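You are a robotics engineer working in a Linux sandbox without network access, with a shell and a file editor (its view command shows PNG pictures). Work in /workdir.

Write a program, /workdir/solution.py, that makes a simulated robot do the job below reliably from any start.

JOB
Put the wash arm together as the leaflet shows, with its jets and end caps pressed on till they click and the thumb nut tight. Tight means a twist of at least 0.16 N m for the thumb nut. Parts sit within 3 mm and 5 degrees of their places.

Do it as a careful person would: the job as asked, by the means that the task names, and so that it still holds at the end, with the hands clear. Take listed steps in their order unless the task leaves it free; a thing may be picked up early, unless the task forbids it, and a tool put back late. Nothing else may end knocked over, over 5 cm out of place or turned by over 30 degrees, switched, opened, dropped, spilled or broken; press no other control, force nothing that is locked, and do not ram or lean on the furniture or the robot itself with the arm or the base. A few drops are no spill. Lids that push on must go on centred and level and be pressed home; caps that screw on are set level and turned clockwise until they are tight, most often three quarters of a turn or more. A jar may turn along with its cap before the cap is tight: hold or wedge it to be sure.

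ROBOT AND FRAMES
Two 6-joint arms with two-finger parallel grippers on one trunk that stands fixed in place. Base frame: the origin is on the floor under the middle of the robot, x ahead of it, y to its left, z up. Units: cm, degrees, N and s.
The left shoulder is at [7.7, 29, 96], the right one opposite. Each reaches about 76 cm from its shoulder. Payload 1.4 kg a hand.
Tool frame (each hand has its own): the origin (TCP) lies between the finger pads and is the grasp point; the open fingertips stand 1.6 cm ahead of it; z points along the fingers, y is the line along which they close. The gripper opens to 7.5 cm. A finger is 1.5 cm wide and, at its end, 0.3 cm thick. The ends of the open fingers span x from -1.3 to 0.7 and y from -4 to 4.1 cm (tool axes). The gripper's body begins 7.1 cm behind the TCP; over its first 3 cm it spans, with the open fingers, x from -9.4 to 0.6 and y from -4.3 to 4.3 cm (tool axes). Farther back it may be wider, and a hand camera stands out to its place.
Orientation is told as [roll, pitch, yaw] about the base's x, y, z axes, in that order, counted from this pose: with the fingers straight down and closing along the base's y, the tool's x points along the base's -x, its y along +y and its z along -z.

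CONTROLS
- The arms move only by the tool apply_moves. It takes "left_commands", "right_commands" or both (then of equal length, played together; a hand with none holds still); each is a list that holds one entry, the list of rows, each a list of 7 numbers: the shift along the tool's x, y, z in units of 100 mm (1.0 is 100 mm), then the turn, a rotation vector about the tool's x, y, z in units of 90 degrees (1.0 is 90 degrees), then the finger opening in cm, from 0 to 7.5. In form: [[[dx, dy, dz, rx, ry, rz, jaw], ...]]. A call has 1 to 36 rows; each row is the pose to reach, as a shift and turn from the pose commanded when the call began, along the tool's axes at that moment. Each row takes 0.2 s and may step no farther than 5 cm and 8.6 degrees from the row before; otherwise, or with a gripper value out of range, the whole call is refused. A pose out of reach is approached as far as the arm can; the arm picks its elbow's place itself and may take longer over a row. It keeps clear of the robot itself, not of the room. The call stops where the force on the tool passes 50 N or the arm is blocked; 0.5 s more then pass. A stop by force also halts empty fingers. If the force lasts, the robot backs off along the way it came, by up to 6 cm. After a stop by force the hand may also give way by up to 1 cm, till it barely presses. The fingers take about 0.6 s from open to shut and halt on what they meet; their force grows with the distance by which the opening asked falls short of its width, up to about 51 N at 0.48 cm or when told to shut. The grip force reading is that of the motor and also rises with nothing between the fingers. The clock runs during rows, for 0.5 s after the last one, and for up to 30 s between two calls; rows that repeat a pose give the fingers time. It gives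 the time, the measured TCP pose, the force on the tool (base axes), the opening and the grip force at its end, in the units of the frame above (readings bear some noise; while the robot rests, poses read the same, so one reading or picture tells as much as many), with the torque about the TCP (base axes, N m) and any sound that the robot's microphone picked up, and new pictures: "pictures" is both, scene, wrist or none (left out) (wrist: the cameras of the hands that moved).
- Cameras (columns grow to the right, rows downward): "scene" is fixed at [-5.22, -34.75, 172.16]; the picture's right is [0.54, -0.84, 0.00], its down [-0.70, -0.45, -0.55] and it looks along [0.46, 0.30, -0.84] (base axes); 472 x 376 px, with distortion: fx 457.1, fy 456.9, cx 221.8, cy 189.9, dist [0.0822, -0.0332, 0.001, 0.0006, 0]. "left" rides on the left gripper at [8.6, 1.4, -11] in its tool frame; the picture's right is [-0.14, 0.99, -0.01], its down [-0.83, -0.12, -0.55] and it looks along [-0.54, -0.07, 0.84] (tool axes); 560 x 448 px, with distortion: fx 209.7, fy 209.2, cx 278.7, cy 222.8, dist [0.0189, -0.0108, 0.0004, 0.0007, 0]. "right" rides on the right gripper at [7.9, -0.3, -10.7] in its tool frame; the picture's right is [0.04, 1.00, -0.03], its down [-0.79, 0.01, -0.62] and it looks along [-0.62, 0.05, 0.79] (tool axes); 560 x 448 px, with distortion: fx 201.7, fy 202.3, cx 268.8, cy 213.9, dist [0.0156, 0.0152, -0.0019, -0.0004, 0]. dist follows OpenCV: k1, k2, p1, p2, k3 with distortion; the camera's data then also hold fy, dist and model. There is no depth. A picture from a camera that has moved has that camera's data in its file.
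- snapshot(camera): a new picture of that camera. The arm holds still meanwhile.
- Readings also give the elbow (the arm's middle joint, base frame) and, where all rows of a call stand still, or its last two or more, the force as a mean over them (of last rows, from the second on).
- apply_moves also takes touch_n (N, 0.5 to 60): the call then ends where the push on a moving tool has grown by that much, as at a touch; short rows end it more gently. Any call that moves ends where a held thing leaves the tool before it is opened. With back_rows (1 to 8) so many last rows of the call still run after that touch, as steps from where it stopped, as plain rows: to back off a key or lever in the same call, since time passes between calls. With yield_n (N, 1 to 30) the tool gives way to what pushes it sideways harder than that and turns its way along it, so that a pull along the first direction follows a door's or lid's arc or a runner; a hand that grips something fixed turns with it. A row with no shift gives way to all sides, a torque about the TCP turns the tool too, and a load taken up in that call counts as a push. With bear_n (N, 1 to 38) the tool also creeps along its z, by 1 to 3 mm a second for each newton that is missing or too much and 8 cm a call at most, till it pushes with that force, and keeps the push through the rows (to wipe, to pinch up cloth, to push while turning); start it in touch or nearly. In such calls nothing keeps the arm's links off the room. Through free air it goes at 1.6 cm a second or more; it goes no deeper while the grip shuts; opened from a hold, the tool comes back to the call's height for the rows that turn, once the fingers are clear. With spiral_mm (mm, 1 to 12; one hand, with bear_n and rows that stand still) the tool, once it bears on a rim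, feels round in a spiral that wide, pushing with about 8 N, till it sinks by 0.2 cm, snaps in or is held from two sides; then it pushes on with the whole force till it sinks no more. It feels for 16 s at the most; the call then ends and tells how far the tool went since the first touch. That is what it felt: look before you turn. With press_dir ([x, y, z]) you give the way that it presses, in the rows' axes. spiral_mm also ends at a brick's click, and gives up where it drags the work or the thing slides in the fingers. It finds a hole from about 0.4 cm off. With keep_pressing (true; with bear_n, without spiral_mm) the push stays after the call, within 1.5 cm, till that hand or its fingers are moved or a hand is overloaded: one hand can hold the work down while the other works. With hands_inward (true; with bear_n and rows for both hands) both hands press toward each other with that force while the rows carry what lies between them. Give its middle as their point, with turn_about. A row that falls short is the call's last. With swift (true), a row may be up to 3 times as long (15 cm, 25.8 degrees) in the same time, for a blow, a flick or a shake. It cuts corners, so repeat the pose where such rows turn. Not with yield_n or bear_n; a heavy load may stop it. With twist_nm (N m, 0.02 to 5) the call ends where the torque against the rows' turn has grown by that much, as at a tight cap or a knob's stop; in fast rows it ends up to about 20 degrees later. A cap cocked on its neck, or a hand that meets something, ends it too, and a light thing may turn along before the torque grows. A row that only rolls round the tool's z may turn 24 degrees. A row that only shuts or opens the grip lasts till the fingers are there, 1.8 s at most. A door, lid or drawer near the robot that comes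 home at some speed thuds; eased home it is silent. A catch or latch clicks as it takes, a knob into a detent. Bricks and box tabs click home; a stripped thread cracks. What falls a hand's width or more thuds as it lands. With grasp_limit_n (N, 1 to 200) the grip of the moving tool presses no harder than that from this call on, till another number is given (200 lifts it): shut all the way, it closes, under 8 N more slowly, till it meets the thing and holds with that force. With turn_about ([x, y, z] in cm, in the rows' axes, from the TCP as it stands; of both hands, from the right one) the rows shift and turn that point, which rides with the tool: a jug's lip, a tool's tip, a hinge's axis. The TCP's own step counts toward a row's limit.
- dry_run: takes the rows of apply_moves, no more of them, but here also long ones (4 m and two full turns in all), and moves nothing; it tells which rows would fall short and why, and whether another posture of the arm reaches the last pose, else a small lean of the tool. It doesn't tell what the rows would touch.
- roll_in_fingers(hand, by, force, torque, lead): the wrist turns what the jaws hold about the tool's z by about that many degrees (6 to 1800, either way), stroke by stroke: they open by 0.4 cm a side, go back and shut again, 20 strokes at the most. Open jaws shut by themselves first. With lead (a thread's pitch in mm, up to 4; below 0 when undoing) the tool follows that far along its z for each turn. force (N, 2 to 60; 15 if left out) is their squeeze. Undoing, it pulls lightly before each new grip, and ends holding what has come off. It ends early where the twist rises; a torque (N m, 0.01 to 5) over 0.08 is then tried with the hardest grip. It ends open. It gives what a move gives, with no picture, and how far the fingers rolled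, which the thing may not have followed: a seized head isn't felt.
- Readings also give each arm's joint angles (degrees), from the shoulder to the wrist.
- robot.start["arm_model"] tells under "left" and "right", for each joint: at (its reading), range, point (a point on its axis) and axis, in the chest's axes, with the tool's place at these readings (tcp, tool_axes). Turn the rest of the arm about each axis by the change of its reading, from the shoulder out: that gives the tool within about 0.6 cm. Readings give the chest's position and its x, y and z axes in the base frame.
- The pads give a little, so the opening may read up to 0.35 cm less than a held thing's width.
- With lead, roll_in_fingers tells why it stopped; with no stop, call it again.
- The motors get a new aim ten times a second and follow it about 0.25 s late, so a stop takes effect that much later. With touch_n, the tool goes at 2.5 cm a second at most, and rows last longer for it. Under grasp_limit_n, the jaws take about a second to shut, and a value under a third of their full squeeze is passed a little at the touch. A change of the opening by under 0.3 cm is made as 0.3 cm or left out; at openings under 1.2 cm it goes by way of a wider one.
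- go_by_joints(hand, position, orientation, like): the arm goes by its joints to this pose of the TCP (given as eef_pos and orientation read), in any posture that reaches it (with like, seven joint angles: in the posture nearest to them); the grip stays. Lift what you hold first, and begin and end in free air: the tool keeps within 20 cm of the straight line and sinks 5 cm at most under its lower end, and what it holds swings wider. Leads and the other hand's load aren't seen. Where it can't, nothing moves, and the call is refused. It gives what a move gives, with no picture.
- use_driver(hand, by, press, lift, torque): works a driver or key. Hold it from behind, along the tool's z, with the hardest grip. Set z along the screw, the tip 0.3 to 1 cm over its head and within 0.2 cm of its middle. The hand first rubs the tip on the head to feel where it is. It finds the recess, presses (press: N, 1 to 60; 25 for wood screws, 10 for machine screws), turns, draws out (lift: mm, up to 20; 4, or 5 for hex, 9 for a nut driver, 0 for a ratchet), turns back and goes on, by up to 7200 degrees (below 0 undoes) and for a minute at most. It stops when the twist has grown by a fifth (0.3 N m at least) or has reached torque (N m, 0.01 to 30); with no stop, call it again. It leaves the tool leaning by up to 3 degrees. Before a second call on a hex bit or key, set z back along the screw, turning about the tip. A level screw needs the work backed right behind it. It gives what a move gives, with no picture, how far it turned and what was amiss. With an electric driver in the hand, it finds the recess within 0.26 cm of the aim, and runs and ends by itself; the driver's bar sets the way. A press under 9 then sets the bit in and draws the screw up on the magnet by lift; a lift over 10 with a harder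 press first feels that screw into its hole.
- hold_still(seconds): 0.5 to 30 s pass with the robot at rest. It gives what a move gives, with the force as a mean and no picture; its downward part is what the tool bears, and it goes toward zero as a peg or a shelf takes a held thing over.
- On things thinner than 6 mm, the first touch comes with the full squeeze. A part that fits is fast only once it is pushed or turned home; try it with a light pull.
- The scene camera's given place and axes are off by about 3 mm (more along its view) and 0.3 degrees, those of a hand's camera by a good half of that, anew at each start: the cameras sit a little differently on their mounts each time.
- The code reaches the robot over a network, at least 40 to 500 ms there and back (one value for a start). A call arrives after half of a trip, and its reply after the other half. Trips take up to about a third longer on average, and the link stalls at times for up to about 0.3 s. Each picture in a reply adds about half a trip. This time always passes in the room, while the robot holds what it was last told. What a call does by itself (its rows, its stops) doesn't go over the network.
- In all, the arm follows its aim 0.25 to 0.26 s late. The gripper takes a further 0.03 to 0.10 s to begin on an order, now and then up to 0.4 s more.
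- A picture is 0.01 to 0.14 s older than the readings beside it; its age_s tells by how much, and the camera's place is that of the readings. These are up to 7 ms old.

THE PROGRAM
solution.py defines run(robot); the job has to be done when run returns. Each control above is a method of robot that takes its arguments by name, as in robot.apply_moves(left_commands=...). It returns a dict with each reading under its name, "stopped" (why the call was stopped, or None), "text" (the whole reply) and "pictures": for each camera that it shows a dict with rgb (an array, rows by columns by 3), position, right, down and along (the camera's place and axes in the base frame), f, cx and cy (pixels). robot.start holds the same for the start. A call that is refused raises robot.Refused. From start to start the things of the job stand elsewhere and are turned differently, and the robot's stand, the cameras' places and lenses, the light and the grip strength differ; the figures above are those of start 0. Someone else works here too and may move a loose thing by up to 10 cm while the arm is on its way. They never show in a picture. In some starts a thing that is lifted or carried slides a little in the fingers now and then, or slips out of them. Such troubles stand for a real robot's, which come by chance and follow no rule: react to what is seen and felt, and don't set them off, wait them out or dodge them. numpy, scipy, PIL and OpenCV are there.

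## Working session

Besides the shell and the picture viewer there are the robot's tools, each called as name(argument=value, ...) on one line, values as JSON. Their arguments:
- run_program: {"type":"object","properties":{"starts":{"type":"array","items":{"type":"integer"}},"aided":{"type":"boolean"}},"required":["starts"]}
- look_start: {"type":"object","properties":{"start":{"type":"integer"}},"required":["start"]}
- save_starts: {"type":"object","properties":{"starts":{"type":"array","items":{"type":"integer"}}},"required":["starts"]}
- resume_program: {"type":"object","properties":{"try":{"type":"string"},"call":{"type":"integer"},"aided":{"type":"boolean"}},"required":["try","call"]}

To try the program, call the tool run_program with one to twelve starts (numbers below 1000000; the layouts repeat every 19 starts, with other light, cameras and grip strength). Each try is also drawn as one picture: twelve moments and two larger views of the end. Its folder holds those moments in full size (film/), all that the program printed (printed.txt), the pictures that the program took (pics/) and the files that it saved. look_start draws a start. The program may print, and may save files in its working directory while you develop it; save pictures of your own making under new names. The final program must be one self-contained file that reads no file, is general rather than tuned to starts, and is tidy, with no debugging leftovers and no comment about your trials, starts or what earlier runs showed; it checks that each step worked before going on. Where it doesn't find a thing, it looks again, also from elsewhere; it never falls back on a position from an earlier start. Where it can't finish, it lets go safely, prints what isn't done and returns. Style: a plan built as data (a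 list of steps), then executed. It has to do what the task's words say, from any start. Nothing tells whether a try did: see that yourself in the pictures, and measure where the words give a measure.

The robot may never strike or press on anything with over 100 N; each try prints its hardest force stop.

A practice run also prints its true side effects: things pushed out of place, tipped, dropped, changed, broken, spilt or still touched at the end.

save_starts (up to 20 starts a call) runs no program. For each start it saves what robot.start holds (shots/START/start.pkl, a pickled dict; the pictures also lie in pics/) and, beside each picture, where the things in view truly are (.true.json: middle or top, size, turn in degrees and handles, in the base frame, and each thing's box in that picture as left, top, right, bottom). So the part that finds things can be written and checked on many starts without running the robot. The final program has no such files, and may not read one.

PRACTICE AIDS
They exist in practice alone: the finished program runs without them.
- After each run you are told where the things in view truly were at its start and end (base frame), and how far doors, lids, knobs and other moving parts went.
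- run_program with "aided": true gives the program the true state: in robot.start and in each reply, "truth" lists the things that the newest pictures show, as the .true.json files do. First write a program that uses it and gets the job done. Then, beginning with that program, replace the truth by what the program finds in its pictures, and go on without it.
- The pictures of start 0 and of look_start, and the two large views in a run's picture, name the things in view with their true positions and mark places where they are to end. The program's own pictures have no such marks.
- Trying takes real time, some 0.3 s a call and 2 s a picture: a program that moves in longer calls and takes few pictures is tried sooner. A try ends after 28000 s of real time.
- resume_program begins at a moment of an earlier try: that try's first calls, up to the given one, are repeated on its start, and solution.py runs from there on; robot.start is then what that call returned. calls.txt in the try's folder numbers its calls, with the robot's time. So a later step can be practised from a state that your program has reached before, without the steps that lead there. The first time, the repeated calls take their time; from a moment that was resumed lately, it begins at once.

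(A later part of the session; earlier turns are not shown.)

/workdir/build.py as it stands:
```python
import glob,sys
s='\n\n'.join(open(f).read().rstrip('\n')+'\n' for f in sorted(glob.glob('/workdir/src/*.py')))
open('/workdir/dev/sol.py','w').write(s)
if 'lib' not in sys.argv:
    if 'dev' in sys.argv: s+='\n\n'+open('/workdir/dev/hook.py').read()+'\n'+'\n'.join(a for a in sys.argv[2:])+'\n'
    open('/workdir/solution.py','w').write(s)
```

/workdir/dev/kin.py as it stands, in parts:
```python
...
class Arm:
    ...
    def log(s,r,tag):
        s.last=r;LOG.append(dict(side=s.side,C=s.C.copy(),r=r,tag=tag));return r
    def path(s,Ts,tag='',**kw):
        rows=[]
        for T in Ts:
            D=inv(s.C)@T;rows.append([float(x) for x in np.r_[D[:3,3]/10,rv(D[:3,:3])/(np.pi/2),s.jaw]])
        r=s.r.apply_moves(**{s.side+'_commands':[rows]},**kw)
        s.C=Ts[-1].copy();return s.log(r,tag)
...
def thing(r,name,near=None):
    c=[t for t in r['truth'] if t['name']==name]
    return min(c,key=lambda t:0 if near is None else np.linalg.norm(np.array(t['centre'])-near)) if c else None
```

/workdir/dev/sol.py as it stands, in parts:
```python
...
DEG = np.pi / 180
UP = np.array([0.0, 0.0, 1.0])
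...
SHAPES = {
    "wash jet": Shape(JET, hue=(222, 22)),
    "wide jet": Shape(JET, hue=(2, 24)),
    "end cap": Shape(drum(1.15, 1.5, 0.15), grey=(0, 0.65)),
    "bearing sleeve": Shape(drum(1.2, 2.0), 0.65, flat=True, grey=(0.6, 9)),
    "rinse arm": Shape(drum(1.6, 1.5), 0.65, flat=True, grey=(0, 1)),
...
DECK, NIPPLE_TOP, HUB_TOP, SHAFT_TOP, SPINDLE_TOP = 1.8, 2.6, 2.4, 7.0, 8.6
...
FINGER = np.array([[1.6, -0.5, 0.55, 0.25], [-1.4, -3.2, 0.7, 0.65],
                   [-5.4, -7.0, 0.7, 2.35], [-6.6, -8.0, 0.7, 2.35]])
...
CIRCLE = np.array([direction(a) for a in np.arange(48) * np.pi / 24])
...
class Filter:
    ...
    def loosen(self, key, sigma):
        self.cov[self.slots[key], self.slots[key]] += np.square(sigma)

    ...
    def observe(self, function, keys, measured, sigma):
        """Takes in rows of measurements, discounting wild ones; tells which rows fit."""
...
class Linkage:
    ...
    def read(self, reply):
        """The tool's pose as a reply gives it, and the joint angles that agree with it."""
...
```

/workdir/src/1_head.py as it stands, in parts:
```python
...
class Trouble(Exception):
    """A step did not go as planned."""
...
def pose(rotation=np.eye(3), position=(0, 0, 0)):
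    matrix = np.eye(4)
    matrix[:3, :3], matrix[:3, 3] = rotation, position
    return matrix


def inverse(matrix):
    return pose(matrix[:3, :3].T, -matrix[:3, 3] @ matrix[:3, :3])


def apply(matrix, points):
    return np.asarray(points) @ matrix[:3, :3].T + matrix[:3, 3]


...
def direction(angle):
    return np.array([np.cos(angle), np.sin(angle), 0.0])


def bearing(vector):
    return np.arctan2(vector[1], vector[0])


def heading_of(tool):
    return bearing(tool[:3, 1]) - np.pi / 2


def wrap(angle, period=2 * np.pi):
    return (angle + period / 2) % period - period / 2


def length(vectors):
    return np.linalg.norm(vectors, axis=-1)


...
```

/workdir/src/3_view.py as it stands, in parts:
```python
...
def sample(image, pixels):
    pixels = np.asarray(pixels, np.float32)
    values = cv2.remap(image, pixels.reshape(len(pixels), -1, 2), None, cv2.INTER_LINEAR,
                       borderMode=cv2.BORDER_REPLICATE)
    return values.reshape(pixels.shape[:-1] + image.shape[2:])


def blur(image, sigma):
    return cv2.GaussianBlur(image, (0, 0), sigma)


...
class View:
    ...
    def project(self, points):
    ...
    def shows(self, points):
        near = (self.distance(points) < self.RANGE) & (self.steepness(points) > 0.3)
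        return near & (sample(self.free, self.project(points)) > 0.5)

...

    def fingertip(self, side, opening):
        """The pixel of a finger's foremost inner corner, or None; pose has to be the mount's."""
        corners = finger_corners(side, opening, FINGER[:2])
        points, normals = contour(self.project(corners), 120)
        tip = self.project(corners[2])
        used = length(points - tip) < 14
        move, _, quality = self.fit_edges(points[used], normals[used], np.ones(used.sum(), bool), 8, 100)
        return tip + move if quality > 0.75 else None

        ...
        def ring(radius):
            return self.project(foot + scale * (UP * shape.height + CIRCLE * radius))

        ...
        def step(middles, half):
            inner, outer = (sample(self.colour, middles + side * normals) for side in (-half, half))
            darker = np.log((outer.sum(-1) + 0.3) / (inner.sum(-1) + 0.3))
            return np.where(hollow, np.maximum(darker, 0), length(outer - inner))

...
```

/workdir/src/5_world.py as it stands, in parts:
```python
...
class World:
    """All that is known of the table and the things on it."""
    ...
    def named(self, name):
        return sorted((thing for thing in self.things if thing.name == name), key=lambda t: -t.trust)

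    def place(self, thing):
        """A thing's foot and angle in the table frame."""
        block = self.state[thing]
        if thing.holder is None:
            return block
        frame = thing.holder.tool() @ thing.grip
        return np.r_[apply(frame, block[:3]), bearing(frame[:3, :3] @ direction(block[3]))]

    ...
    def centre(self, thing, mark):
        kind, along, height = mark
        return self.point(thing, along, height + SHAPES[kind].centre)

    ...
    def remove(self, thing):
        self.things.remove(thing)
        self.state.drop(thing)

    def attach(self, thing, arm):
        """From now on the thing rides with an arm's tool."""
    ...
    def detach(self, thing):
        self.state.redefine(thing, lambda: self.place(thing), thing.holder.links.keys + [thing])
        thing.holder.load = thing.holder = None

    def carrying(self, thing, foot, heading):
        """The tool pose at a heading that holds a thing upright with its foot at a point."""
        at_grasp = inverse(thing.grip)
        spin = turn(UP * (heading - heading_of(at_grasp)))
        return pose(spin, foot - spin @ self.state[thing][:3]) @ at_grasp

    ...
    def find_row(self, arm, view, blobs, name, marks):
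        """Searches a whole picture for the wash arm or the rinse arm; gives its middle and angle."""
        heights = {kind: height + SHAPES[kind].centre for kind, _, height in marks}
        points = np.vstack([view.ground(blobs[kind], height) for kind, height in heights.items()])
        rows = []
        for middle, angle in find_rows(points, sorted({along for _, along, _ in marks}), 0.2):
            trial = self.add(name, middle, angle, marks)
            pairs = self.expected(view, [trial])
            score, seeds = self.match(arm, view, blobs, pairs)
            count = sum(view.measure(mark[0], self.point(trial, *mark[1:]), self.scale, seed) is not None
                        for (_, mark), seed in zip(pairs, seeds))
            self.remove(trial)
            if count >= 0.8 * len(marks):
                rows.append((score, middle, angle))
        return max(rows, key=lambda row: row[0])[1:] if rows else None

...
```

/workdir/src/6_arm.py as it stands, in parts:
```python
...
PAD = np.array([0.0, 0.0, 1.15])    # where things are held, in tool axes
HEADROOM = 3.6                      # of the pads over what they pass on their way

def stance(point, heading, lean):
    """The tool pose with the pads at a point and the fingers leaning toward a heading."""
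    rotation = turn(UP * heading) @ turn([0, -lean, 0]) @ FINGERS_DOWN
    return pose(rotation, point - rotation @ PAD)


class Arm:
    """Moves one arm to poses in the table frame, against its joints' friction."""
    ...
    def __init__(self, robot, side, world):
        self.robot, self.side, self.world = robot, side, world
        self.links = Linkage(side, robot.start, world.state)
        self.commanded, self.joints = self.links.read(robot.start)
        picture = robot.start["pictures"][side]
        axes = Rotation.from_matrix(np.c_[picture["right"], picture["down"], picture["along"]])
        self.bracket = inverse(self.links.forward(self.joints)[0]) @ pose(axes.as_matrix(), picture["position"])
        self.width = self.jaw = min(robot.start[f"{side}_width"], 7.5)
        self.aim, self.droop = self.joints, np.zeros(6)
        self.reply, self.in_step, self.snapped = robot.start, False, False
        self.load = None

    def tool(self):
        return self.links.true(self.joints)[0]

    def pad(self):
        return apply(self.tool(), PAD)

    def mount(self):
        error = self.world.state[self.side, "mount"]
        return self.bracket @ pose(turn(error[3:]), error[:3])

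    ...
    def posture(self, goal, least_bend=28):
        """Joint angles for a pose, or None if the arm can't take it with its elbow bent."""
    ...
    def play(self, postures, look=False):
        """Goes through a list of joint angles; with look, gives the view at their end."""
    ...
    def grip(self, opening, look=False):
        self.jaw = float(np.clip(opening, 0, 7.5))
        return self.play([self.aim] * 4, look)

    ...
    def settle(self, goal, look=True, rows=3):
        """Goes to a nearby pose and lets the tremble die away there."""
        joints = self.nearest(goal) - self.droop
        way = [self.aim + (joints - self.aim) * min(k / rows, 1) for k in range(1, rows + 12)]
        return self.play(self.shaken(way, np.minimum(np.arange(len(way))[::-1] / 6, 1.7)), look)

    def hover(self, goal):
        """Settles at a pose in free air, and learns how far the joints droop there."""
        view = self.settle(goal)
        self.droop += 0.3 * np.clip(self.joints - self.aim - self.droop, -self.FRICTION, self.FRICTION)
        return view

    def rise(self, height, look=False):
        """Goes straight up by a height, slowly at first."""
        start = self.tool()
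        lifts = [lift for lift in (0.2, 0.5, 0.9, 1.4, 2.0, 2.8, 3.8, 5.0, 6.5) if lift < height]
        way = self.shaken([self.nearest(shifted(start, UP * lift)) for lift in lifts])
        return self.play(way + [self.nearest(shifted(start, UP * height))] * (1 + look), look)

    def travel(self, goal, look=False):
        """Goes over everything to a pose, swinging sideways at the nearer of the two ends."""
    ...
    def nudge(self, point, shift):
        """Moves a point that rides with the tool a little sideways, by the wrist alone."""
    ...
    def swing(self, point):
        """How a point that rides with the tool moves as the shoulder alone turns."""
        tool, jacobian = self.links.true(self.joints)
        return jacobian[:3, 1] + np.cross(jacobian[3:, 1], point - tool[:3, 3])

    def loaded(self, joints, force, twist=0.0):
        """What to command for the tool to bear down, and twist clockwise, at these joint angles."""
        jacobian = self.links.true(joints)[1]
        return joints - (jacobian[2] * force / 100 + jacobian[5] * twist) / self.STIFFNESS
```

```bash
cd /workdir && cat > src/7_plan.py <<'E'
# ---------------------------------------------------------------- choosing a grasp

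GRASP_HEIGHTS = {"wash jet": 0.9, "wide jet": 0.9, "end cap": 0.95, "bearing sleeve": 1.3,
                 "rinse arm": 0.95, "thrust ring": 0.8, "thumb nut": 1.2}
JAW_ROOM = 1.4                      # how much wider than a part the fingers open
LEANS = np.array([14, 18, 22, 26, 31, 37]) * DEG


@dataclass(frozen=True, order=True)
class Approach:
    """A way for a hand to stand at a place, and how awkward it is."""
    cost: float
    heading: float = 0.0


def gripper_points(arm, opening):
    """Points all over the fingers, the gripper's body and the camera, in tool axes."""
    points = [arm.mount()[:3, 3] + corner for corner in itertools.product((-2.4, -0.8, 0.8, 2.4), repeat=3)]
    points += itertools.product(np.linspace(-9.4, 0.6, 6), np.linspace(-4.3, 4.3, 6), [-7.1])
    for z in (1.6, 1.2, 0.7, 0.1, -0.6, -1.4, -2.4, -3.4, -4.4, -5.4):
        back, front, thickness = (np.interp(-z, -FINGER[:, 0], column) for column in FINGER.T[1:])
        points += [(x, side * (opening / 2 + y), z) for x in np.linspace(back, front, 7)
                   for y in (0, thickness + 0.1) for side in (-1, 1)]
    return np.array(points)


def crowding(points, posts):
    """A cost that grows as points come near the things that stand on the table."""
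    beside = length(points[:, None, :2] - posts[:, :2]) - posts[:, 3]
    room = np.maximum(beside, points[:, 2:] - posts[:, 2]).min(0)
    return np.square(np.maximum(0.45 + 0.05 * posts[:, 2] - room, 0) / 0.5).sum()


def approach(arm, point, lean, opening, posts, headings=None):
    """The least awkward way for an arm to bring its pads to a point at a given lean."""
    azimuth, best = arm.azimuth(point), Approach(np.inf)
    body = gripper_points(arm, opening)
    posts = posts[(length(posts[:, :2] - point[:2]) < 20) & (posts[:, 2] > point[2] - 0.7)]
    options = []
    for heading in azimuth + np.arange(-75, 76, 15) * DEG if headings is None else headings:
        aside = wrap(heading - azimuth)
        wrist = point - direction(heading) * 25.5 * np.sin(lean - 10 * DEG)
        if 17 < length((wrist - arm.links.base)[:2]) < 55 and abs(aside) < 110 * DEG:
            cost = (aside / (65 * DEG)) ** 2 + crowding(apply(stance(point, heading, lean), body), posts)
            options.append(Approach(cost, heading))
    for option in sorted(options):
        if option.cost < best.cost:
            joints = arm.posture(stance(point, option.heading, lean), least_bend=34)
            if joints is not None:
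                stretch = max(55 * DEG - joints[2], 0) / (17 * DEG)
                best = min(best, Approach(option.cost + stretch ** 2, option.heading))
    return best
E
cat > src/8_job.py <<'E'
# ---------------------------------------------------------------- the job

@dataclass(frozen=True)
class Step:
    """One part of the leaflet: what goes on, by what means, and where along and above the wash arm."""
    part: str
    means: str
    along: float
    height: float

    @property
    def mark(self):
        return self.part, self.along, self.height


PLAN = [
    *(Step("wash jet", "click_on", along, DECK) for along in (4.8, 7.4, 10.0, -4.8, -7.4, -10.0)),
    *(Step("wide jet", "click_on", along, DECK) for along in (12.6, -12.6)),
    *(Step("end cap", "click_on", along, DECK) for along in (15.6, -15.6)),
    Step("bearing sleeve", "slide_on", 0.0, HUB_TOP),
    Step("rinse arm", "slide_on", 0.0, 4.4),
    Step("thrust ring", "slide_on", 0.0, 5.9),
    Step("thumb nut", "screw_on", 0.0, SHAFT_TOP),
]
ATTEMPTS = 6
FIRST_LOOKS = [(36, 18), (44, 12), (47, 26), (38, 2), (50, 8), (36, -6), (44, -4), (32, 10)]
LOOKS = [(-14, 26), (-3, 30), (-10, 14), (-13, 36), (-23, 27), (4, 22)]     # from the hub, on either side


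class Job:
    """Carries out the steps of the plan."""

    def __init__(self, robot):
        self.robot, self.world = robot, World(robot.start)
        self.arms = self.left, self.right = [Arm(robot, side, self.world) for side in ("left", "right")]
        self.working = set(self.arms)

    @property
    def wash_arm(self):
        return next(iter(self.world.named("wash arm")), None)

    def seat(self, step, height=None):
        return self.world.point(self.wash_arm, step.along, step.height if height is None else height)

    def width_of(self, name):
        return 2 * SHAPES[name].radius * self.world.scale

    # ------------------------------------------------------------ looking

    def park(self, arm):
        """Draws an arm back to its own side, clear of the work and of the other arm."""
        outward = np.sign(arm.links.base[1])
        room = self.world.point(self.wash_arm)[1] * outward + 15 if self.wash_arm else -6
        azimuth = outward * np.arcsin(np.clip(room / 22, -0.42, 0.42))
        arm.travel(stance(arm.links.base + 22 * direction(azimuth) + 22 * UP, azimuth, 0))
        self.working.discard(arm)

    def use(self, arm):
        for other in self.working - {arm}:
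            self.park(other)
        self.working = {arm}

    def look_at(self, arm, spot):
        self.use(arm)
        offset = np.r_[spot[:2], 0] - arm.links.base
        reach, azimuth = np.clip(length(offset), 28, 48), bearing(offset)
        arm.jaw = 0.0
        arm.travel(stance(arm.links.base + reach * direction(azimuth) + 17 * UP, azimuth, 16 * DEG), look=True)

    def count(self, name):
        return sum(thing.trust > 1.2 for thing in self.world.named(name))

    def search(self, wanted, looks):
        """Looks over the table until the wanted numbers of parts are known."""
        for arm in sorted(self.arms, key=lambda arm: arm not in self.working):
            for ahead, aside in looks:
                if any(self.count(name) < number for name, number in wanted.items()):
                    self.look_at(arm, self.world.point(self.wash_arm) + [ahead, aside * np.sign(arm.links.base[1]), 0])

    def survey(self):
        for arm in self.arms:
            self.world.look(arm, self.robot.start["pictures"][arm.side])
        for spot in FIRST_LOOKS * 2:
            if self.wash_arm is None:
                self.look_at(self.left if spot[1] > 0 else self.right, spot)
        if self.wash_arm is None:
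            raise Trouble("the wash arm was not found")
        self.look_at(self.left, self.world.point(self.wash_arm))
        wanted = {step.part: sum(other.part == step.part for other in PLAN) for step in PLAN}
        self.search(wanted, LOOKS[:3])
        self.search(wanted, LOOKS[3:])

    # ------------------------------------------------------------ fetching

    def to_part(self, arm, part, lean):
        headings = None
        if part.name == "rinse arm":
            headings = self.world.place(part)[3] + np.array([-15, 0, 15, 165, 180, 195]) * DEG
        point = self.world.point(part, 0, GRASP_HEIGHTS[part.name])
        return approach(arm, point, lean, self.width_of(part.name) + JAW_ROOM, self.world.posts(part), headings)

    def to_seat(self, arm, step, lean):
        point, posts = self.seat(step, step.height + GRASP_HEIGHTS[step.part]), self.world.posts()
        posts = posts[length(posts[:, :2] - point[:2]) > 0.5]
        return approach(arm, point, lean, self.width_of(step.part) + 0.6, posts)

    def fetch(self, step):
        """Picks up a part for a step, by way of the table and the other hand if that is easier."""
        for relays in range(3):
            self.search({step.part: 1}, LOOKS)
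            ways = [(arm, lean) for arm in self.arms for lean in LEANS]
            taking = {(arm, lean, part): self.to_part(arm, part, lean).cost + ((lean - LEANS[0]) / (14 * DEG)) ** 2
                      for arm, lean in ways for part in self.world.named(step.part) if part.trust > 1.2}
            fitting = {(arm, lean): self.to_seat(arm, step, lean).cost + ((lean - LEANS[0]) / (8 * DEG)) ** 2
                       for arm, lean in ways}
            by_relay = min(taking.values(), default=np.inf) + min(fitting.values()) + 2.5
            if by_relay == np.inf:
                raise Trouble(f"no {step.part} was found within reach")
            arm, lean, part = min(taking, key=lambda way: taking[way] + fitting[way[:2]])
            direct = taking[arm, lean, part] + fitting[arm, lean]
            if direct < by_relay + 5 * relays or step.part == "rinse arm":
                self.pick(arm, lean, part)
                return arm, self.to_seat(arm, step, lean).heading
            arm, lean, part = min(taking, key=taking.get)
            self.pick(arm, lean, part)
            self.hand_over(arm, lean, *min(fitting, key=fitting.get))
        raise Trouble(f"no hand can bring the {step.part} to its place")

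    def pick(self, arm, lean, part):
        world, width = self.world, self.width_of(part.name)
        self.use(arm)
        heading = self.to_part(arm, part, lean).heading

        def grasp_point():
            if part not in world.things or part.marks[0] not in part.seen:
                raise Trouble(f"the {part.name} isn't where it was")
            return world.point(part, 0, GRASP_HEIGHTS[part.name])

        arm.jaw = width + JAW_ROOM
        expected = world.point(part, 0, GRASP_HEIGHTS[part.name])
        arm.travel(stance(expected + 4.5 * UP, heading, lean), look=True)
        if length((grasp_point() - arm.pad())[:2]) > 1.2:
            heading = self.to_part(arm, part, lean).heading
            arm.travel(stance(grasp_point() + 4.5 * UP, heading, lean), look=True)
        arm.hover(stance(grasp_point() + 2.0 * UP, heading, lean))
        for _ in range(3):
            arm.hover(stance(grasp_point(), heading, lean))
            if length(grasp_point() - arm.pad()) < 0.2:
                break
        world.state.loosen(part, [0.15, 0.15, 0, 0.02])
        arm.grip(0)
        world.state.observe(lambda: apply(inverse(arm.tool()), world.point(part, 0, GRASP_HEIGHTS[part.name]))[1],
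                            arm.links.keys + [part], 0.0, 0.03)
        arm.look()
        if abs(arm.width + 0.11 - width) > 0.3 or part not in world.things:
            raise Trouble(f"the fingers didn't close on the {part.name}")
        world.attach(part, arm)
        arm.rise(4.0)
        self.check_load(arm)

    def check_load(self, arm):
        part = arm.load
        if arm.width < self.width_of(part.name) - 0.6:
            self.world.detach(part)
            self.world.remove(part)
            raise Trouble(f"the {part.name} slipped out of the fingers")

    def hand_over(self, arm, lean, taker, takers_lean):
        """Stands the held part on a bare spot of the table that the taker reaches well."""
        world, part, hub = self.world, arm.load, self.world.point(self.wash_arm)
        spots = [hub + [ahead, aside, 0] for ahead in range(-13, 0, 2) for aside in range(-16, 17, 2)]
        spots = [spot for spot in spots if min(world.gap(t, spot) for t in world.things if t is not part) > 4.5]

        def remoteness(spot):
            return sum(max(length(spot - hand.links.base) - 38 - slant / (2.3 * DEG), 0) ** 2 / 50
                       for hand, slant in ((arm, lean), (taker, takers_lean))) + length(spot - hub) / 30

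        spot = min(spots, key=remoteness)
        view = arm.travel(world.carrying(part, spot + 6 * UP, arm.azimuth(spot)), look=True)
        self.check_load(arm)
        spot = min(spots, key=lambda spot: remoteness(spot) + view.roughness(spot))
        arm.travel(world.carrying(part, spot + 2.5 * UP, arm.azimuth(spot)))
        arm.hover(world.carrying(part, spot + 0.5 * UP, arm.azimuth(spot)))
        self.check_load(arm)
        arm.lower(world.point(part), world.point(part)[2] + 0.4)
        world.detach(part)
        world.state.loosen(part, [0.1, 0.1, 0.3, 0])
        part.level = 0.0
        world.state.observe(lambda: world.state[part][2], [part], part.level, 0.02)
        arm.release(self.width_of(part.name) + 2 * JAW_ROOM)
        arm.rise(4.5, look=True)

    # ------------------------------------------------------------ fitting

    def shake_up(self):
        """Allows for the wash arm having been pushed a little."""
        self.world.state.loosen(self.wash_arm, [0.12, 0.12, 0, 0.6 * DEG])

    def line_up(self, arm, heading, mouth):
        """Holds the part just over a point, so that the shoulder alone brings it down on it."""
        world, part = self.world, arm.load
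        for look in range(6):
            self.check_load(arm)
            foot = world.point(part)
            arc = arm.swing(foot)
            gap = foot[2] - mouth()[2]
            miss = mouth() - foot + arc / arc[2] * gap
            if not 0.15 < gap < 0.9 or length(miss) > 0.4:
                arm.hover(world.carrying(part, mouth() + arc / arc[2] * 0.55, heading()))
            elif length(miss) > 0.05 + 0.015 * look:
                arm.nudge(foot, miss)
                arm.look()
            else:
                break
        return world.point(part)[2] - mouth()[2]

    def carry_to(self, arm, heading, mouth):
        """Brings the held part over a point of the wash arm, and follows that if it has been moved."""
        for height in (2.5, 2.5, 7, 12, 2.5, 2.5):
            arm.travel(self.world.carrying(arm.load, mouth() + height * UP, heading()), look=True)
            self.check_load(arm)
            in_sight = len(self.wash_arm.seen) >= max(3, len(self.wash_arm.missed))
            if in_sight and length(self.world.point(arm.load) - mouth() - 2.5 * UP) < 2:
                return
        raise Trouble("the wash arm isn't where it was")

    def click_on(self, step, arm, heading):
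        world, part = self.world, arm.load

        def mouth():
            return self.seat(step, NIPPLE_TOP)

        self.carry_to(arm, lambda: heading, mouth)
        for _ in range(5):
            gap = self.line_up(arm, lambda: heading, mouth)
            arm.snapped = False
            arm.lower(world.point(part), gap + 0.6)
            self.shake_up()
            arm.bear(5, look=True)
            off = world.point(part) - mouth()
            if off[2] < -0.3 and length(off[:2]) < 0.4:
                break
            arm.rise(1.5, look=True)
        else:
            raise Trouble(f"the {step.part} doesn't find its seat")
        for force in (14, 21, 28):
            if not arm.snapped:
                arm.bear(force)
        self.leave(step, arm)
        for force in (36, 46, 46):
            if not arm.snapped:
                self.press_home(step, arm, heading, force)
        if not arm.snapped:
            print(f"no click was heard from a {step.part}")

    def leave(self, step, arm):
        """Lets go of a fitted part, which from now on counts as a mark of the wash arm."""
        part = arm.load
        self.world.detach(part)
        self.world.remove(part)
        self.wash_arm.marks = [mark for mark in self.wash_arm.marks if mark[1] != step.along] + [step.mark]
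        self.shake_up()
        arm.release(self.width_of(step.part) + (0.6 if step.along else JAW_ROOM))
        arm.rise(2.5 if step.along else self.seat(step, SPINDLE_TOP)[2] + 2.5 - arm.pad()[2], look=True)

    def press_home(self, step, arm, heading, force):
        """Presses on a part's top with the shut fingertips."""
        rotation = arm.tool()[:3, :3]

        def above(height):
            top = self.seat(step, step.height + SHAPES[step.part].height)
            return pose(rotation, top + height * UP - rotation @ FINGERTIP)

        arm.grip(0)
        arm.hover(above(0.7))
        for _ in range(3):
            tip = apply(arm.tool(), FINGERTIP)
            arc, miss = arm.swing(tip), apply(above(0.15), FINGERTIP) - tip
            gap = -miss[2]
            miss += arc / arc[2] * gap
            if length(miss) < 0.1:
                break
            arm.nudge(tip, miss)
        arm.lower(tip, gap + 0.2)
        for share in (0.15, 0.55, 0.8, 1.0):
            if not arm.snapped:
                arm.bear(share * force)
        self.shake_up()
        arm.release(0)
        arm.rise(2.0, look=True)

    def slide_on(self, step, arm, heading):
        world, part = self.world, arm.load

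        def mouth():
            return self.seat(step, SPINDLE_TOP)

        def crosswise():
            askew = wrap(world.place(self.wash_arm)[3] + np.pi / 2 - world.place(part)[3], np.pi)
            return heading_of(arm.tool()) + askew if step.part == "rinse arm" else heading

        self.carry_to(arm, crosswise, mouth)
        for _ in range(5):
            gap = self.line_up(arm, crosswise, mouth)
            arm.lower(world.point(part), gap + 0.4)
            for height in (SHAFT_TOP + 0.4, SHAFT_TOP - 1.0, step.height - 0.2):
                self.shake_up()
                arm.settle(world.carrying(part, self.seat(step, height), crosswise()), rows=8)
                if world.point(part)[2] > self.seat(step, max(height, step.height))[2] + 0.6:
                    break
            else:
                break
            arm.rise(mouth()[2] + 1.5 - world.point(part)[2], look=True)
        else:
            raise Trouble(f"the {step.part} doesn't go down the spindle")
        arm.bear(6, look=True)
        self.leave(step, arm)

    def screw_on(self, step, arm, heading):
        raise Trouble("not written")

    # ------------------------------------------------------------ the whole

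    def recover(self):
        """Gets the working hand free and clear after a mishap."""
        for arm in self.working:
            if arm.load is None:
                arm.grip(max(arm.jaw, arm.width + 1))
            arm.rise(4.0, look=True)
            if arm.load:
                self.hand_over(arm, LEANS[2], arm, LEANS[0])

    def do(self, step):
        for _ in range(ATTEMPTS):
            try:
                return getattr(self, step.means)(step, *self.fetch(step))
            except Trouble as trouble:
                print(f"{step.part}: {trouble}; trying again")
                self.recover()
        raise Trouble(f"the {step.part} could not be fitted")


def run(robot):
    job, steps = Job(robot), list(PLAN)
    try:
        job.survey()
        while steps:
            job.do(steps[0])
            steps.pop(0)
    except Trouble as trouble:
        print(f"Stopped: {trouble}. Not fitted: {', '.join(step.part for step in steps)}.")
    for arm in list(job.working):
        job.park(arm)
E
python3 - <<'E'
s=open('/workdir/src/6_arm.py').read()
s=s.replace("HEADROOM =","FINGERTIP = np.array([0.45, 0.0, 1.6])   # the lowest point of the shut, leaning fingers\nHEADROOM =")
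s=s.replace("        self.load = None\n","        self.load, self.force = None, 0.0\n")
s+='''
    def lower(self, point, depth):
        """Brings a point that rides with the tool down by the shoulder alone."""
        angle = depth / -self.swing(point)[2] + 0.7 * self.FRICTION[1]
        last = self.aim.copy()
        last[1] = self.joints[1] - self.droop[1] + angle
        self.play([self.aim + (last - self.aim) * share for share in (0.3, 0.5, 0.65, 0.8, 0.9, 1)])

    def bear(self, force, look=False):
        """Presses straight down with a force, which is brought on evenly."""
        last = self.loaded(self.joints - self.droop, force)
        return self.play([self.aim + (last - self.aim) * k / 6 for k in range(1, 7)], look)

    def release(self, opening):
        """Eases off any force, then opens the fingers."""
        for _ in range(2):
            self.bear(0)
        self.grip(opening)
'''
s=s.replace("self.load, self.force = None, 0.0","self.load = None")
open('/workdir/src/6_arm.py','w').write(s)
s=open('/workdir/src/3_view.py').read()
s=s.replace('''    def fingertip(''','''    def roughness(self, spot):
        """A cost that is near 0 where the table looks bare all round a spot."""
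        disc = spot + CIRCLE[:, None] * np.linspace(0, 3, 13)[:, None]
        colour = np.log(sample(blur(self.colour, 1.2), self.project(disc)) + 0.1)
        steps = np.abs(colour[:, 2:] - colour[:, :-2]).max((1, 2))
        return np.percentile(steps, 85) / 0.02 + 10 * (1 - self.shows(disc).mean())

    def fingertip(''')
open('/workdir/src/3_view.py','w').write(s)
s=open('/workdir/src/5_world.py').read()
s=s.replace("rows.append((score, middle, angle))","rows.append((score, middle, angle % np.pi))")
open('/workdir/src/5_world.py','w').write(s)
E
cat > dev/hook.py <<'E'
# ======== dev hook
import sys as _sys, os as _os, pickle as _pk, time as _time, traceback as _tb
_sys.path.insert(0,'/workdir/dev')
np.set_printoptions(suppress=True,linewidth=200,precision=2)
_LOG=[];_G=dict(n=0,truth=[],job=None,t=0,calls=0)
def _pack(r):
    r=dict(r);r['pictures']={k:{**p,'rgb':cv2.imencode('.png',p['rgb'])[1]} for k,p in (r.get('pictures') or {}).items()};return r
class _Rob:
    def __init__(s,r): s.r=r;s.start=r.start;s.Refused=r.Refused
    def __getattr__(s,n):
        def f(**k):
            r=getattr(s.r,n)(**k);_LOG.append((n,k,_pack(r)));_G['t']=r.get('t',_G['t']);_G['calls']+=1
            if r.get('pictures') and 'truth' in r: _G['truth']=r['truth']
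            if r.get('heard'): print('   HEARD',r['heard'],'call',_G['calls'])
            if r.get('stopped') or 'out of reach' in r['text']: print('   STOP',r.get('stopped'),'call',_G['calls'],[l for l in r['text'].split('\n') if not l.startswith(('left_','right_','chest','t:'))][:3])
            return r
        return f
def _short(a):
    if isinstance(a,Arm): return a.side[0].upper()
    if isinstance(a,Thing): return a.name+(str(_G['job'].world.point(a).round(1)) if a in _G['job'].world.things else '')
    if isinstance(a,Step): return f'{a.part}@{a.along}'
    if isinstance(a,float): return '%.0f'%(a/DEG)
    return '' if callable(a) else str(a)
def _trace(cls,n):
    f=getattr(cls,n)
    def g(s,*a,**k):
        print(f"[{_G['calls']} {_G['t']:.0f}s]",n,*map(_short,a));return f(s,*a,**k)
    setattr(cls,n,g)
for _n in 'pick hand_over click_on slide_on screw_on press_home leave recover stand_up straighten'.split():
    if hasattr(Job,_n): _trace(Job,_n)
_look=World.look
def _rel(p,c,a): d=np.array(p)-c;u=direction(a%np.pi);return np.array([d@u,d@np.cross(UP,u),d[2]])
def _look2(W,arm,pic):
    v=_look(W,arm,pic);_G['n']+=1;im=pic['rgb'][...,::-1].copy()
    for t in W.things:
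        for m in t.marks:
            if t.holder not in(None,arm): continue
            p=v.project(W.centre(t,m));c=(0,255,0) if m in t.seen else (0,0,255) if m in t.missed else (0,255,255)
            cv2.circle(im,tuple(np.int32(np.clip(p,-99,999)*8)),10,c,-1,cv2.LINE_AA,3)
    fr=[f.name for f in _tb.extract_stack() if hasattr(Job,f.name) or hasattr(Arm,f.name)];fr=[f for f in fr if f not in('play','do','fetch','settle')][-2:]
    cv2.putText(im,f"{_G['n']} {'.'.join(fr)}",(4,16),0,.5,(255,0,255));cv2.imwrite(f"dbg/{_G['n']:03d}.jpg",im,[1,92])
    w=next(iter(W.named('wash arm')),None);s=f"  #{_G['n']} c{_G['calls']} {arm.side[0]} {'.'.join(fr)} pad{arm.pad()} w{arm.width:.2f}"
    if w: s+=f" wash {len(w.seen)}/{len(w.missed)}"
    o=[t for t in W.things if t is not w];s+=f" parts {sum(len(t.seen) for t in o)}/{sum(len(t.missed) for t in o)}"
    if arm.load and w:
        L=arm.load;pl=W.place(w);e=_rel(W.point(L),pl[:3],pl[3]);s+=f" load {len(L.seen)}/{len(L.missed)} in{apply(L.grip,W.state[L][:3])} rel{e}"
        T=_G['truth'];tw=[t for t in T if t['name']=='wash arm'];tl=[t for t in T if t['name']==L.name]
        if tw and tl:
            tw=tw[0];tl=min(tl,key=lambda t:length(np.array(t['centre'][:2])-W.point(L)[:2]))
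            s+=f" TRUE{_rel(np.r_[tl['centre'][:2],tl['centre'][2]-tl['size'][2]/2],np.r_[tw['centre'][:2],tw['foot_top_z'][0]],tw['yaw']*DEG)} tilt {tl['tilt']}"
    elif 'pick' in fr and o:
        t=min(o,key=lambda t:length(W.point(t)-arm.pad()));s+=f" off{arm.pad()-W.point(t,0,GRASP_HEIGHTS.get(t.name,0))} {len(t.seen)}/{len(t.missed)}"
    print(s);return v
World.look=_look2
class _P(_pk.Pickler):
    def persistent_id(s,o):
        if isinstance(o,_Rob): return 'robot'
        if isinstance(o,type) and globals().get(o.__name__) is o and o.__module__==Job.__module__: return o.__name__
class _U(_pk.Unpickler):
    def persistent_load(s,k): return _G['robot'] if k=='robot' else globals()[k]
_do=Job.do
def _do2(s,step):
    k=PLAN.index(step);print(f"=== STEP {k} {_short(step)} call {_G['calls']} t {_G['t']:.0f} scale {s.world.scale:.3f}")
    with open(f'dbg/step{k}.pkl','wb') as f: _P(f).dump((s,_G['calls'],_G['n']))
    return _do(s,step)
Job.do=_do2
_init=Job.__init__
def _init2(s,robot):
    _G['job']=s
    if RESUME:
        j,_G['calls'],_G['n']=_U(open(f'/workdir/runs/{RESUME[0]}/dbg/step{RESUME[1]}.pkl','rb')).load();s.__dict__.update(j.__dict__);s.survey=lambda:None
        s.do=lambda step:_do2(s,step) if PLAN.index(step)>=RESUME[1] else None
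    else: _init(s,robot)
Job.__init__=_init2
_run=run;RESUME=None
def run(robot):
    _os.makedirs('dbg',exist_ok=True);_G['robot']=r=_Rob(robot);_G['truth']=robot.start.get('truth',[]);t0=_time.time()
    try: _run(r)
    except Exception: print(_tb.format_exc())
    finally:
        _pk.dump((_pack(robot.start),_LOG),open('log.pkl','wb'));print(f"END calls {_G['calls']} pics {_G['n']} t {_G['t']:.0f} real {_time.time()-t0:.0f} cpu {_time.process_time():.0f}")
E
cat > dev/fake.py <<'E'
# replay a logged try through the current solution.py (commands are ignored)
import sys,pickle,os,cv2,importlib.util
sys.path.insert(0,'/workdir/dev')
def unpack(r):
    r=dict(r);r['pictures']={k:{**p,'rgb':cv2.imdecode(p['rgb'],1)} for k,p in r['pictures'].items()};return r
class Replay:
    class Refused(Exception): pass
    def __init__(s,d):
        st,s.L=pickle.load(open(f'/workdir/runs/{d}/log.pkl','rb'));s.start=unpack(st);s.i=0
    def __getattr__(s,n):
        def f(**k):
            m,_,r=s.L[s.i];s.i+=1;assert m==n,(m,n,s.i);return unpack(r)
        return f
def load(fn='/workdir/solution.py'):
    sp=importlib.util.spec_from_file_location('solution',fn);m=importlib.util.module_from_spec(sp);sys.modules['solution']=m;sp.loader.exec_module(m);return m
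if __name__=='__main__':
    os.makedirs('/tmp/rp',exist_ok=True);os.chdir('/tmp/rp');load(*sys.argv[2:]).run(Replay(sys.argv[1]))
E
python3 build.py dev "PLAN[:]=[PLAN[0],PLAN[5],PLAN[8],PLAN[10],PLAN[11],PLAN[12]]" && python3 -c "
import sys;sys.path.insert(0,'dev');import fake;fake.load()"
```

```text
(no output)
```

run_program(starts=[7], aided=true)

```text
start 7: the program ran to its end; ended at 411 s after 169 calls; force stops 0; side effects: none; picture: runs/011_start7/film.png
truly, at the start (base frame, cm): wash arm middle [46.5, -2.1, 77.6], turned -107.0 degrees; bearing sleeve middle [39.5, -26.6, 74.7], turned 76.0 degrees; rinse arm middle [47.8, 33.2, 74.7], turned 89.0 degrees; thrust ring middle [39.1, 27.3, 74.3], turned -51.0 degrees; wash jet middle [35.9, -27.8, 74.6], turned 159.0 degrees; wash jet middle [35.5, -38.1, 74.6], turned -159.0 degrees; wash jet middle [40.5, -31.1, 74.6], turned -67.0 degrees; wash jet middle [45.5, -25.6, 74.6], turned 7.0 degrees; wash jet middle [45.8, -34.2, 74.6], turned 170.0 degrees; wash jet middle [47.7, -38.5, 74.6], turned -73.0 degrees; wide jet middle [36.1, -33.1, 74.6], turned -20.0 degrees; wide jet middle [51.9, -36.0, 74.6], turned -102.0 degrees; end cap middle [46.1, 23.9, 74.5], turned 14.0 degrees; end cap middle [51.0, -32.3, 74.5], turned -26.0 degrees; thumb nut middle [57.1, 25.0, 74.6], turned 0.0 degrees; jet tray middle [44.2, -31.8, 74.0], turned -91.0 degrees
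truly, at the end (base frame, cm): wash arm middle [46.7, -2.2, 77.6], turned -107.0 degrees; bearing sleeve middle [46.7, -2.1, 76.9], turned 106.0 degrees; rinse arm middle [46.7, -2.1, 78.8], turned 73.0 degrees; thrust ring middle [46.7, -2.2, 79.8], turned -85.0 degrees; wash jet middle [48.1, 2.4, 76.0], turned -166.0 degrees; wash jet middle [35.5, -38.1, 74.6], turned -159.0 degrees; wash jet middle [43.8, -11.7, 76.0], turned -38.0 degrees; wash jet middle [45.5, -25.6, 74.6], turned 7.0 degrees; wash jet middle [45.8, -34.2, 74.6], turned 170.0 degrees; wash jet middle [47.7, -38.5, 74.6], turned -73.0 degrees; wide jet middle [36.1, -33.1, 74.6], turned -20.0 degrees; wide jet middle [51.9, -36.0, 74.6], turned -102.0 degrees; end cap middle [51.2, 12.6, 75.9], turned 2.0 degrees; end cap middle [51.0, -32.3, 74.5], turned -26.0 degrees; thumb nut middle [57.0, 25.0, 74.6], turned 0.0 degrees; jet tray middle [44.2, -31.8, 74.0], turned -91.0 degrees
de_on.bear pad[45.16 -1.88  5.34] w3.05 wash 9/1 parts 8/0 load 5/0 in[0.19 0.   2.02] rel[0.08 0.05 4.45] TRUE[0.1  0.03 4.5 ] tilt 0
[134 327s] leave rinse arm@0.0 L
  #75 c138 l leave.rise pad[44.94 -1.95 10.17] w4.55 wash 11/0 parts 5/0
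=== STEP 5 thrust ring@0.0 call 138 t 335 scale 0.996
  #76 c139 l look_at.travel pad[34.02 23.57 17.14] w0.00 wash 10/0 parts 2/0
  #77 c140 l look_at.travel pad[42.16 28.03 17.33] w0.00 wash 6/0 parts 2/0
[140 342s] pick L 14 thrust ring[37.6 27.7  0.4]
  #78 c141 l pick.travel pad[37.88 27.97  6.33] w3.90 wash 5/0 parts 2/0 off[0.32 0.29 5.07] 1/0
  #79 c142 l pick.hover pad[37.48 27.66  3.29] w3.90 wash 3/0 parts 2/0 off[-0.07 -0.02  2.  ] 1/0
  #80 c143 l pick.hover pad[37.61 27.62  1.29] w3.90 wash 0/0 parts 1/0 off[ 0.02 -0.05  0.09] 1/0
  #81 c145 l pick.look pad[37.61 27.65  1.26] w2.30 wash 0/0 parts 1/0 off[0.03 0.   0.06] 1/0
[146 357s] slide_on thrust ring@0.0 L -39
  #82 c147 l carry_to.travel pad[45.14 -2.27 12.38] w2.30 wash 11/0 parts 8/0 load 1/0 in[ 0.22 -0.01  1.99] rel[-0.31  0.13 11.52] TRUE[-0.28  0.23 11.45] tilt 1
  #83 c148 l line_up.hover pad[45.54 -2.03 10.22] w2.30 wash 11/0 parts 7/0 load 0/0 in[ 0.21 -0.01  2.  ] rel[ 0.04 -0.18  9.34] TRUE[ 0.12 -0.07  9.35] tilt 0
  #84 c153 l line_up.look pad[45.36 -2.03 10.19] w2.30 wash 11/0 parts 8/0 load 1/0 in[ 0.21 -0.01  2.  ] rel[-0.01 -0.    9.32] TRUE[0.1  0.03 9.25] tilt 1
  #85 c158 l line_up.look pad[45.5  -2.13 10.41] w2.30 wash 10/1 parts 7/0 load 0/0 in[ 0.21 -0.01  2.  ] rel[-0.07 -0.17  9.54] TRUE[ 0.03 -0.1   9.55] tilt 0
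  #86 c159 l line_up.hover pad[45.52 -2.23 10.08] w2.30 wash 11/0 parts 7/0 load 0/0 in[ 0.21 -0.01  2.  ] rel[-0.15 -0.22  9.21] TRUE[-0.07 -0.12  9.15] tilt 0
  #87 c161 l slide_on pad[45.41 -1.99  8.01] w2.30 wash 9/2 parts 8/0 load 1/0 in[ 0.21 -0.01  1.99] rel[ 0.06 -0.15  7.15] TRUE[ 0.12 -0.07  7.15] tilt 0
  #88 c162 l slide_on pad[45.32 -2.    6.81] w2.30 wash 8/2 parts 7/0 load 0/0 in[ 0.22 -0.01  1.99] rel[-0.02 -0.04  5.94] TRUE[0.   0.   5.95] tilt 0
  #89 c163 l slide_on pad[45.44 -2.06  6.75] w2.30 wash 9/1 parts 7/0 load 0/0 in[ 0.22 -0.01  1.98] rel[-0.02 -0.07  5.89] TRUE[0.   0.   5.85] tilt 0
  #90 c164 l slide_on.bear pad[45.44 -2.04  6.73] w2.30 wash 10/0 parts 6/0 load 0/0 in[ 0.22 -0.01  1.98] rel[-0.02 -0.05  5.87] TRUE[0.   0.   5.85] tilt 0
[164 397s] leave thrust ring@0.0 L
  #91 c168 l leave.rise pad[45.27 -1.96 10.39] w3.90 wash 10/1 parts 7/0
END calls 169 pics 91 t 411 real 413 cpu 31
```

```bash
cd /workdir
head -100 runs/011_start7/printed.txt | cut -c1-190 | grep -v "pick\.\(travel\|look\)" | sed 's/pad\[[^]]*\]//; s/parts [0-9/]*//'; ls runs/011_start7
```

```text
  #1 c0 l survey  w7.50 
  #2 c0 r survey  w7.50 
  #3 c6 l look_at.travel  w0.00 
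  #4 c7 l look_at.travel  w0.00 wash 10/0 
  #5 c8 l look_at.travel  w0.00 wash 10/0 
  #6 c9 l look_at.travel  w0.00 wash 9/0 
  #7 c10 l look_at.travel  w0.00 wash 5/0 
  #8 c11 l look_at.travel  w0.00 wash 10/0 
  #9 c13 r look_at.travel  w0.00 wash 8/0 
=== STEP 0 wash jet@4.8 call 13 t 32 scale 0.991
[13 32s] pick R 14 wash jet[ 34.4 -27.6   0.4]
  #11 c15 r pick.hover  w3.00 wash 5/0  off[-0.06 -0.1   1.89] 1/0
  #12 c16 r pick.hover  w3.00 wash 3/0  off[-0.13 -0.06 -0.09] 1/0
[19 47s] click_on wash jet@4.8 R 39
  #14 c20 r carry_to.travel  w1.48 wash 1/0  load 1/0 in[0.06 0.   1.95] rel[4.79 0.26 5.08] TRUE[4.72 0.29 5.15] tilt 1
  #15 c21 r carry_to.travel  w1.48 wash 2/1  load 1/0 in[ 0.08 -0.    1.93] rel[5.   0.07 5.52] TRUE[4.9  0.04 5.65] tilt 0
  #16 c22 r carry_to.travel  w1.48 wash 5/0  load 1/0 in[ 0.07 -0.    1.94] rel[4.56 0.35 9.35] TRUE[4.6  0.36 9.35] tilt 1
  #17 c23 r carry_to.travel  w1.48 wash 5/0  load 1/0 in[ 0.06 -0.    1.96] rel[ 3.54  1.05 13.36] TRUE[ 3.57  0.99 13.35] tilt 2
  #18 c24 r carry_to.travel  w1.48 wash 1/0  load 1/0 in[ 0.07 -0.    1.94] rel[4.64 0.33 4.4 ] TRUE[4.62 0.26 4.45] tilt 1
  #19 c25 r carry_to.travel  w1.48 wash 1/0  load 1/0 in[ 0.07 -0.    1.94] rel[4.4  0.31 4.22] TRUE[4.4  0.3  4.25] tilt 2
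wash jet: the wash arm isn't where it was; trying again
[25 62s] recover
  #20 c26 r recover.rise  w1.48 wash 5/0  load 1/0 in[ 0.08 -0.    1.94] rel[4.13 0.33 7.64] TRUE[4.09 0.31 7.65] tilt 2
[26 65s] hand_over R 22 R 14
  #21 c27 r hand_over.travel  w1.48 wash 4/0  load 1/0 in[ 0.08 -0.    1.94] rel[-0.05  6.97  6.88] TRUE[-0.05  6.99  6.85] tilt 1
  #22 c29 r hand_over.hover  w1.48 wash 4/0  load 1/0 in[ 0.08 -0.    1.92] rel[ 3.94 14.76  0.46] TRUE[ 3.97 14.7   0.45] tilt 0
  #23 c34 r hand_over.rise  w4.38 wash 4/0 
[34 83s] pick R 14 wash jet[31.8  6.  -0. ]
  #25 c36 r pick.hover  w2.98 wash 5/0  off[-0.04 -0.18  1.99] 1/0
  #26 c37 r pick.hover  w2.98 wash 3/0  off[-0.11  0.02 -0.08] 1/0
[40 97s] click_on wash jet@4.8 R 39
  #28 c41 r carry_to.travel  w1.48 wash 4/1  load 0/0 in[ 0.15 -0.    1.94] rel[ 5.1  -0.01  6.12] TRUE[ 5.15 -0.1   6.05] tilt 1
  #29 c42 r line_up.hover  w1.48 wash 1/0  load 1/0 in[ 0.17 -0.01  1.93] rel[ 5.   -0.2   3.43] TRUE[ 4.99 -0.25  3.35] tilt 0
  #30 c44 r click_on.bear  w1.48 wash 0/0  load 1/0 in[ 0.17 -0.01  1.94] rel[4.63 0.08 1.87] TRUE[4.78 0.1  1.85] tilt 1
   HEARD snap call 47
[47 114s] leave wash jet@4.8 R
  #31 c51 r leave.rise  w2.17 wash 1/0 
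=== STEP 1 wash jet@-10.0 call 51 t 122 scale 0.991
[51 122s] pick R 14 wash jet[ 39.2 -30.9   0.4]
  #33 c53 r pick.hover  w2.98 wash 3/0  off[-0.07 -0.07  2.02] 1/0
  #34 c54 r pick.hover  w2.98 wash 2/0  off[-0.01 -0.09  0.04] 1/0
[57 140s] click_on wash jet@-10.0 R 27
  #36 c58 r carry_to.travel  w1.48 wash 7/3  load 1/0 in[0.2  0.   2.07] rel[-9.94  0.14  5.49] TRUE[-9.99  0.19  5.45] tilt 0
  #37 c59 r line_up.hover  w1.48 wash 3/5  load 1/0 in[0.2  0.   2.07] rel[-9.88 -0.03  2.88] TRUE[-9.93 -0.    2.85] tilt 0
  #38 c64 r line_up.look  w1.48 wash 4/4  load 1/0 in[0.21 0.   2.07] rel[-9.77 -0.21  2.98] TRUE[-9.78 -0.17  2.95] tilt 0
  #39 c66 r click_on.bear  w1.48 wash 2/4  load 1/0 in[ 0.21 -0.    2.07] rel[-9.93  0.    1.9 ] TRUE[-9.96  0.09  1.85] tilt 1
   HEARD snap call 69
[69 162s] leave wash jet@-10.0 R
  #40 c73 r leave.rise  w2.17 wash 4/4 
=== STEP 2 end cap@15.6 call 73 t 169 scale 0.993
[73 169s] pick L 14 end cap[44.5 24.2  0.4]
  #42 c76 l pick.hover  w3.70 wash 5/0  off[-0.06  0.03  1.88] 1/0
  #43 c77 l pick.hover  w3.70 wash 4/0  off[-0.05  0.08  0.05] 1/0
[80 189s] click_on end cap@15.6 L -22
  #45 c81 l carry_to.travel  w2.17 wash 6/0  load 1/0 in[ 0.17 -0.    2.14] rel[15.1   0.07  5.41] TRUE[15.06  0.    5.45] tilt 1
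  #46 c82 l line_up.hover  w2.17 wash 3/1  load 1/0 in[ 0.16 -0.    2.14] rel[15.57 -0.03  3.04] TRUE[15.5  -0.07  3.05] tilt 0
  #47 c86 l line_up.look  w2.17 wash 4/0  load 1/0 in[ 0.16 -0.    2.14] rel[15.52 -0.11  2.95] TRUE[15.43 -0.2   3.05] tilt 0
  #48 c88 l click_on.bear  w2.17 wash 4/0  load 1/0 in[ 0.16 -0.    2.14] rel[15.49 -0.05  2.28] TRUE[15.5  -0.07  2.35] tilt 1
   HEARD snap call 89
[89 205s] leave end cap@15.6 L
  #49 c93 l leave.rise  w2.88 wash 5/1 
=== STEP 3 bearing sleeve@0.0 call 93 t 213 scale 0.993
[93 213s] pick R 14 bearing sleeve[ 38.2 -26.5   0.4]
  #51 c96 r pick.hover  w3.77 wash 4/1  off[-0.    0.09  1.91] 1/0
  #52 c97 r pick.hover  w3.77 wash 1/4  off[0.01 0.05 0.04] 1/0
[100 233s] slide_on bearing sleeve@0.0 R 36
  #54 c101 r carry_to.travel  w2.25 wash 6/0  load 0/0 in[0.34 0.   2.44] rel[ 0.17  0.08 11.31] TRUE[ 0.29  0.09 11.3 ] tilt 1
  #55 c102 r line_up.hover  w2.25 wash 6/0  load 0/0 in[0.34 0.   2.44] rel[ 0.04 -0.21  8.72] TRUE[ 0.18 -0.26  8.7 ] tilt 0
  #56 c107 r line_up.look  w2.25 wash 6/0  load 0/0 in[0.34 0.   2.44] rel[-0.03  0.02  8.68] TRUE[0.1  0.03 8.6 ] tilt 1
  #57 c108 r line_up.hover  w2.25 wash 6/0  load 0/0 in[0.34 0.   2.44] rel[ 0.23 -0.3   9.5 ] TRUE[ 0.31 -0.32  9.5 ] tilt 0
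  #58 c109 r line_up.hover  w2.25 wash 6/0  load 0/0 in[0.34 0.   2.44] rel[ 0.16 -0.09  9.2 ] TRUE[ 0.25 -0.13  9.2 ] tilt 0
  #59 c111 r slide_on  w2.25 wash 5/1  load 0/0 in[0.34 0.   2.44] rel[-0.17  0.05  7.18] TRUE[-0.12  0.07  7.2 ] tilt 1
  #60 c112 r slide_on  w2.25 wash 6/0  load 0/0 in[0.34 0.   2.45] rel[0.02 0.04 6.12] TRUE[0.1  0.03 6.1 ] tilt 0
  #61 c113 r slide_on  w2.25 wash 2/0  load 0/0 in[0.33 0.   2.45] rel[-0.01  0.08  2.54] TRUE[0.07 0.12 2.5 ] tilt 0
  #62 c114 r slide_on.bear  w2.23 wash 2/0  load 0/0 in[0.33 0.   2.46] rel[-0.02  0.09  2.52] TRUE[0.07 0.12 2.5 ] tilt 0
[114 271s] leave bearing sleeve@0.0 R
  #63 c118 r leave.rise  w3.83 wash 6/0 
=== STEP 4 rinse arm@0.0 call 118 t 279 scale 0.994
[118 279s] pick L 14 rinse arm[46.1 33.6  0.4]
  #65 c121 l pick.hover  w4.58 wash 1/0  off[ 0.15 -0.07  1.91] 6/0
  #66 c122 l pick.hover  w4.58 wash 0/0  off[ 0.   -0.03 -0.06] 6/0
[125 300s] slide_on rinse arm@0.0 L -39
  #68 c126 l carry_to.travel  w3.08 wash 9/2  load 4/2 in[0.19 0.   2.03] rel[-0.23  0.61 11.45] TRUE[-0.18  0.57 11.5 ] tilt 0
  #69 c127 l line_up.hover  w3.08 wash 10/1  load 6/0 in[0.19 0.   2.03] rel[0.05 0.29 8.76] TRUE[0.04 0.22 8.8 ] tilt 1
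  #70 c129 l line_up.look  w3.08 wash 10/1  load 6/0 in[0.19 0.   2.03] rel[-0.04 -0.    8.78] TRUE[0.  0.  8.8] tilt 0
  #71 c131 l slide_on  w3.08 wash 10/1  load 5/0 in[0.19 0.   2.02] rel[0.2  0.1  7.21] TRUE[0.19 0.06 7.3 ] tilt 1
  #72 c132 l slide_on  w3.05 wash 10/0  load 5/0 in[0.19 0.   2.02] rel[-0.02 -0.02  6.08] TRUE[ 0.03 -0.1   6.1 ] tilt 1
  #73 c133 l slide_on  w3.05 wash 10/0  load 4/1 in[0.19 0.   2.02] rel[ 0.05 -0.    4.47] TRUE[ 0.03 -0.1   4.5 ] tilt 0
calls.txt
dbg
film
film.png
log.pkl
pics
printed.txt
solution.py
```

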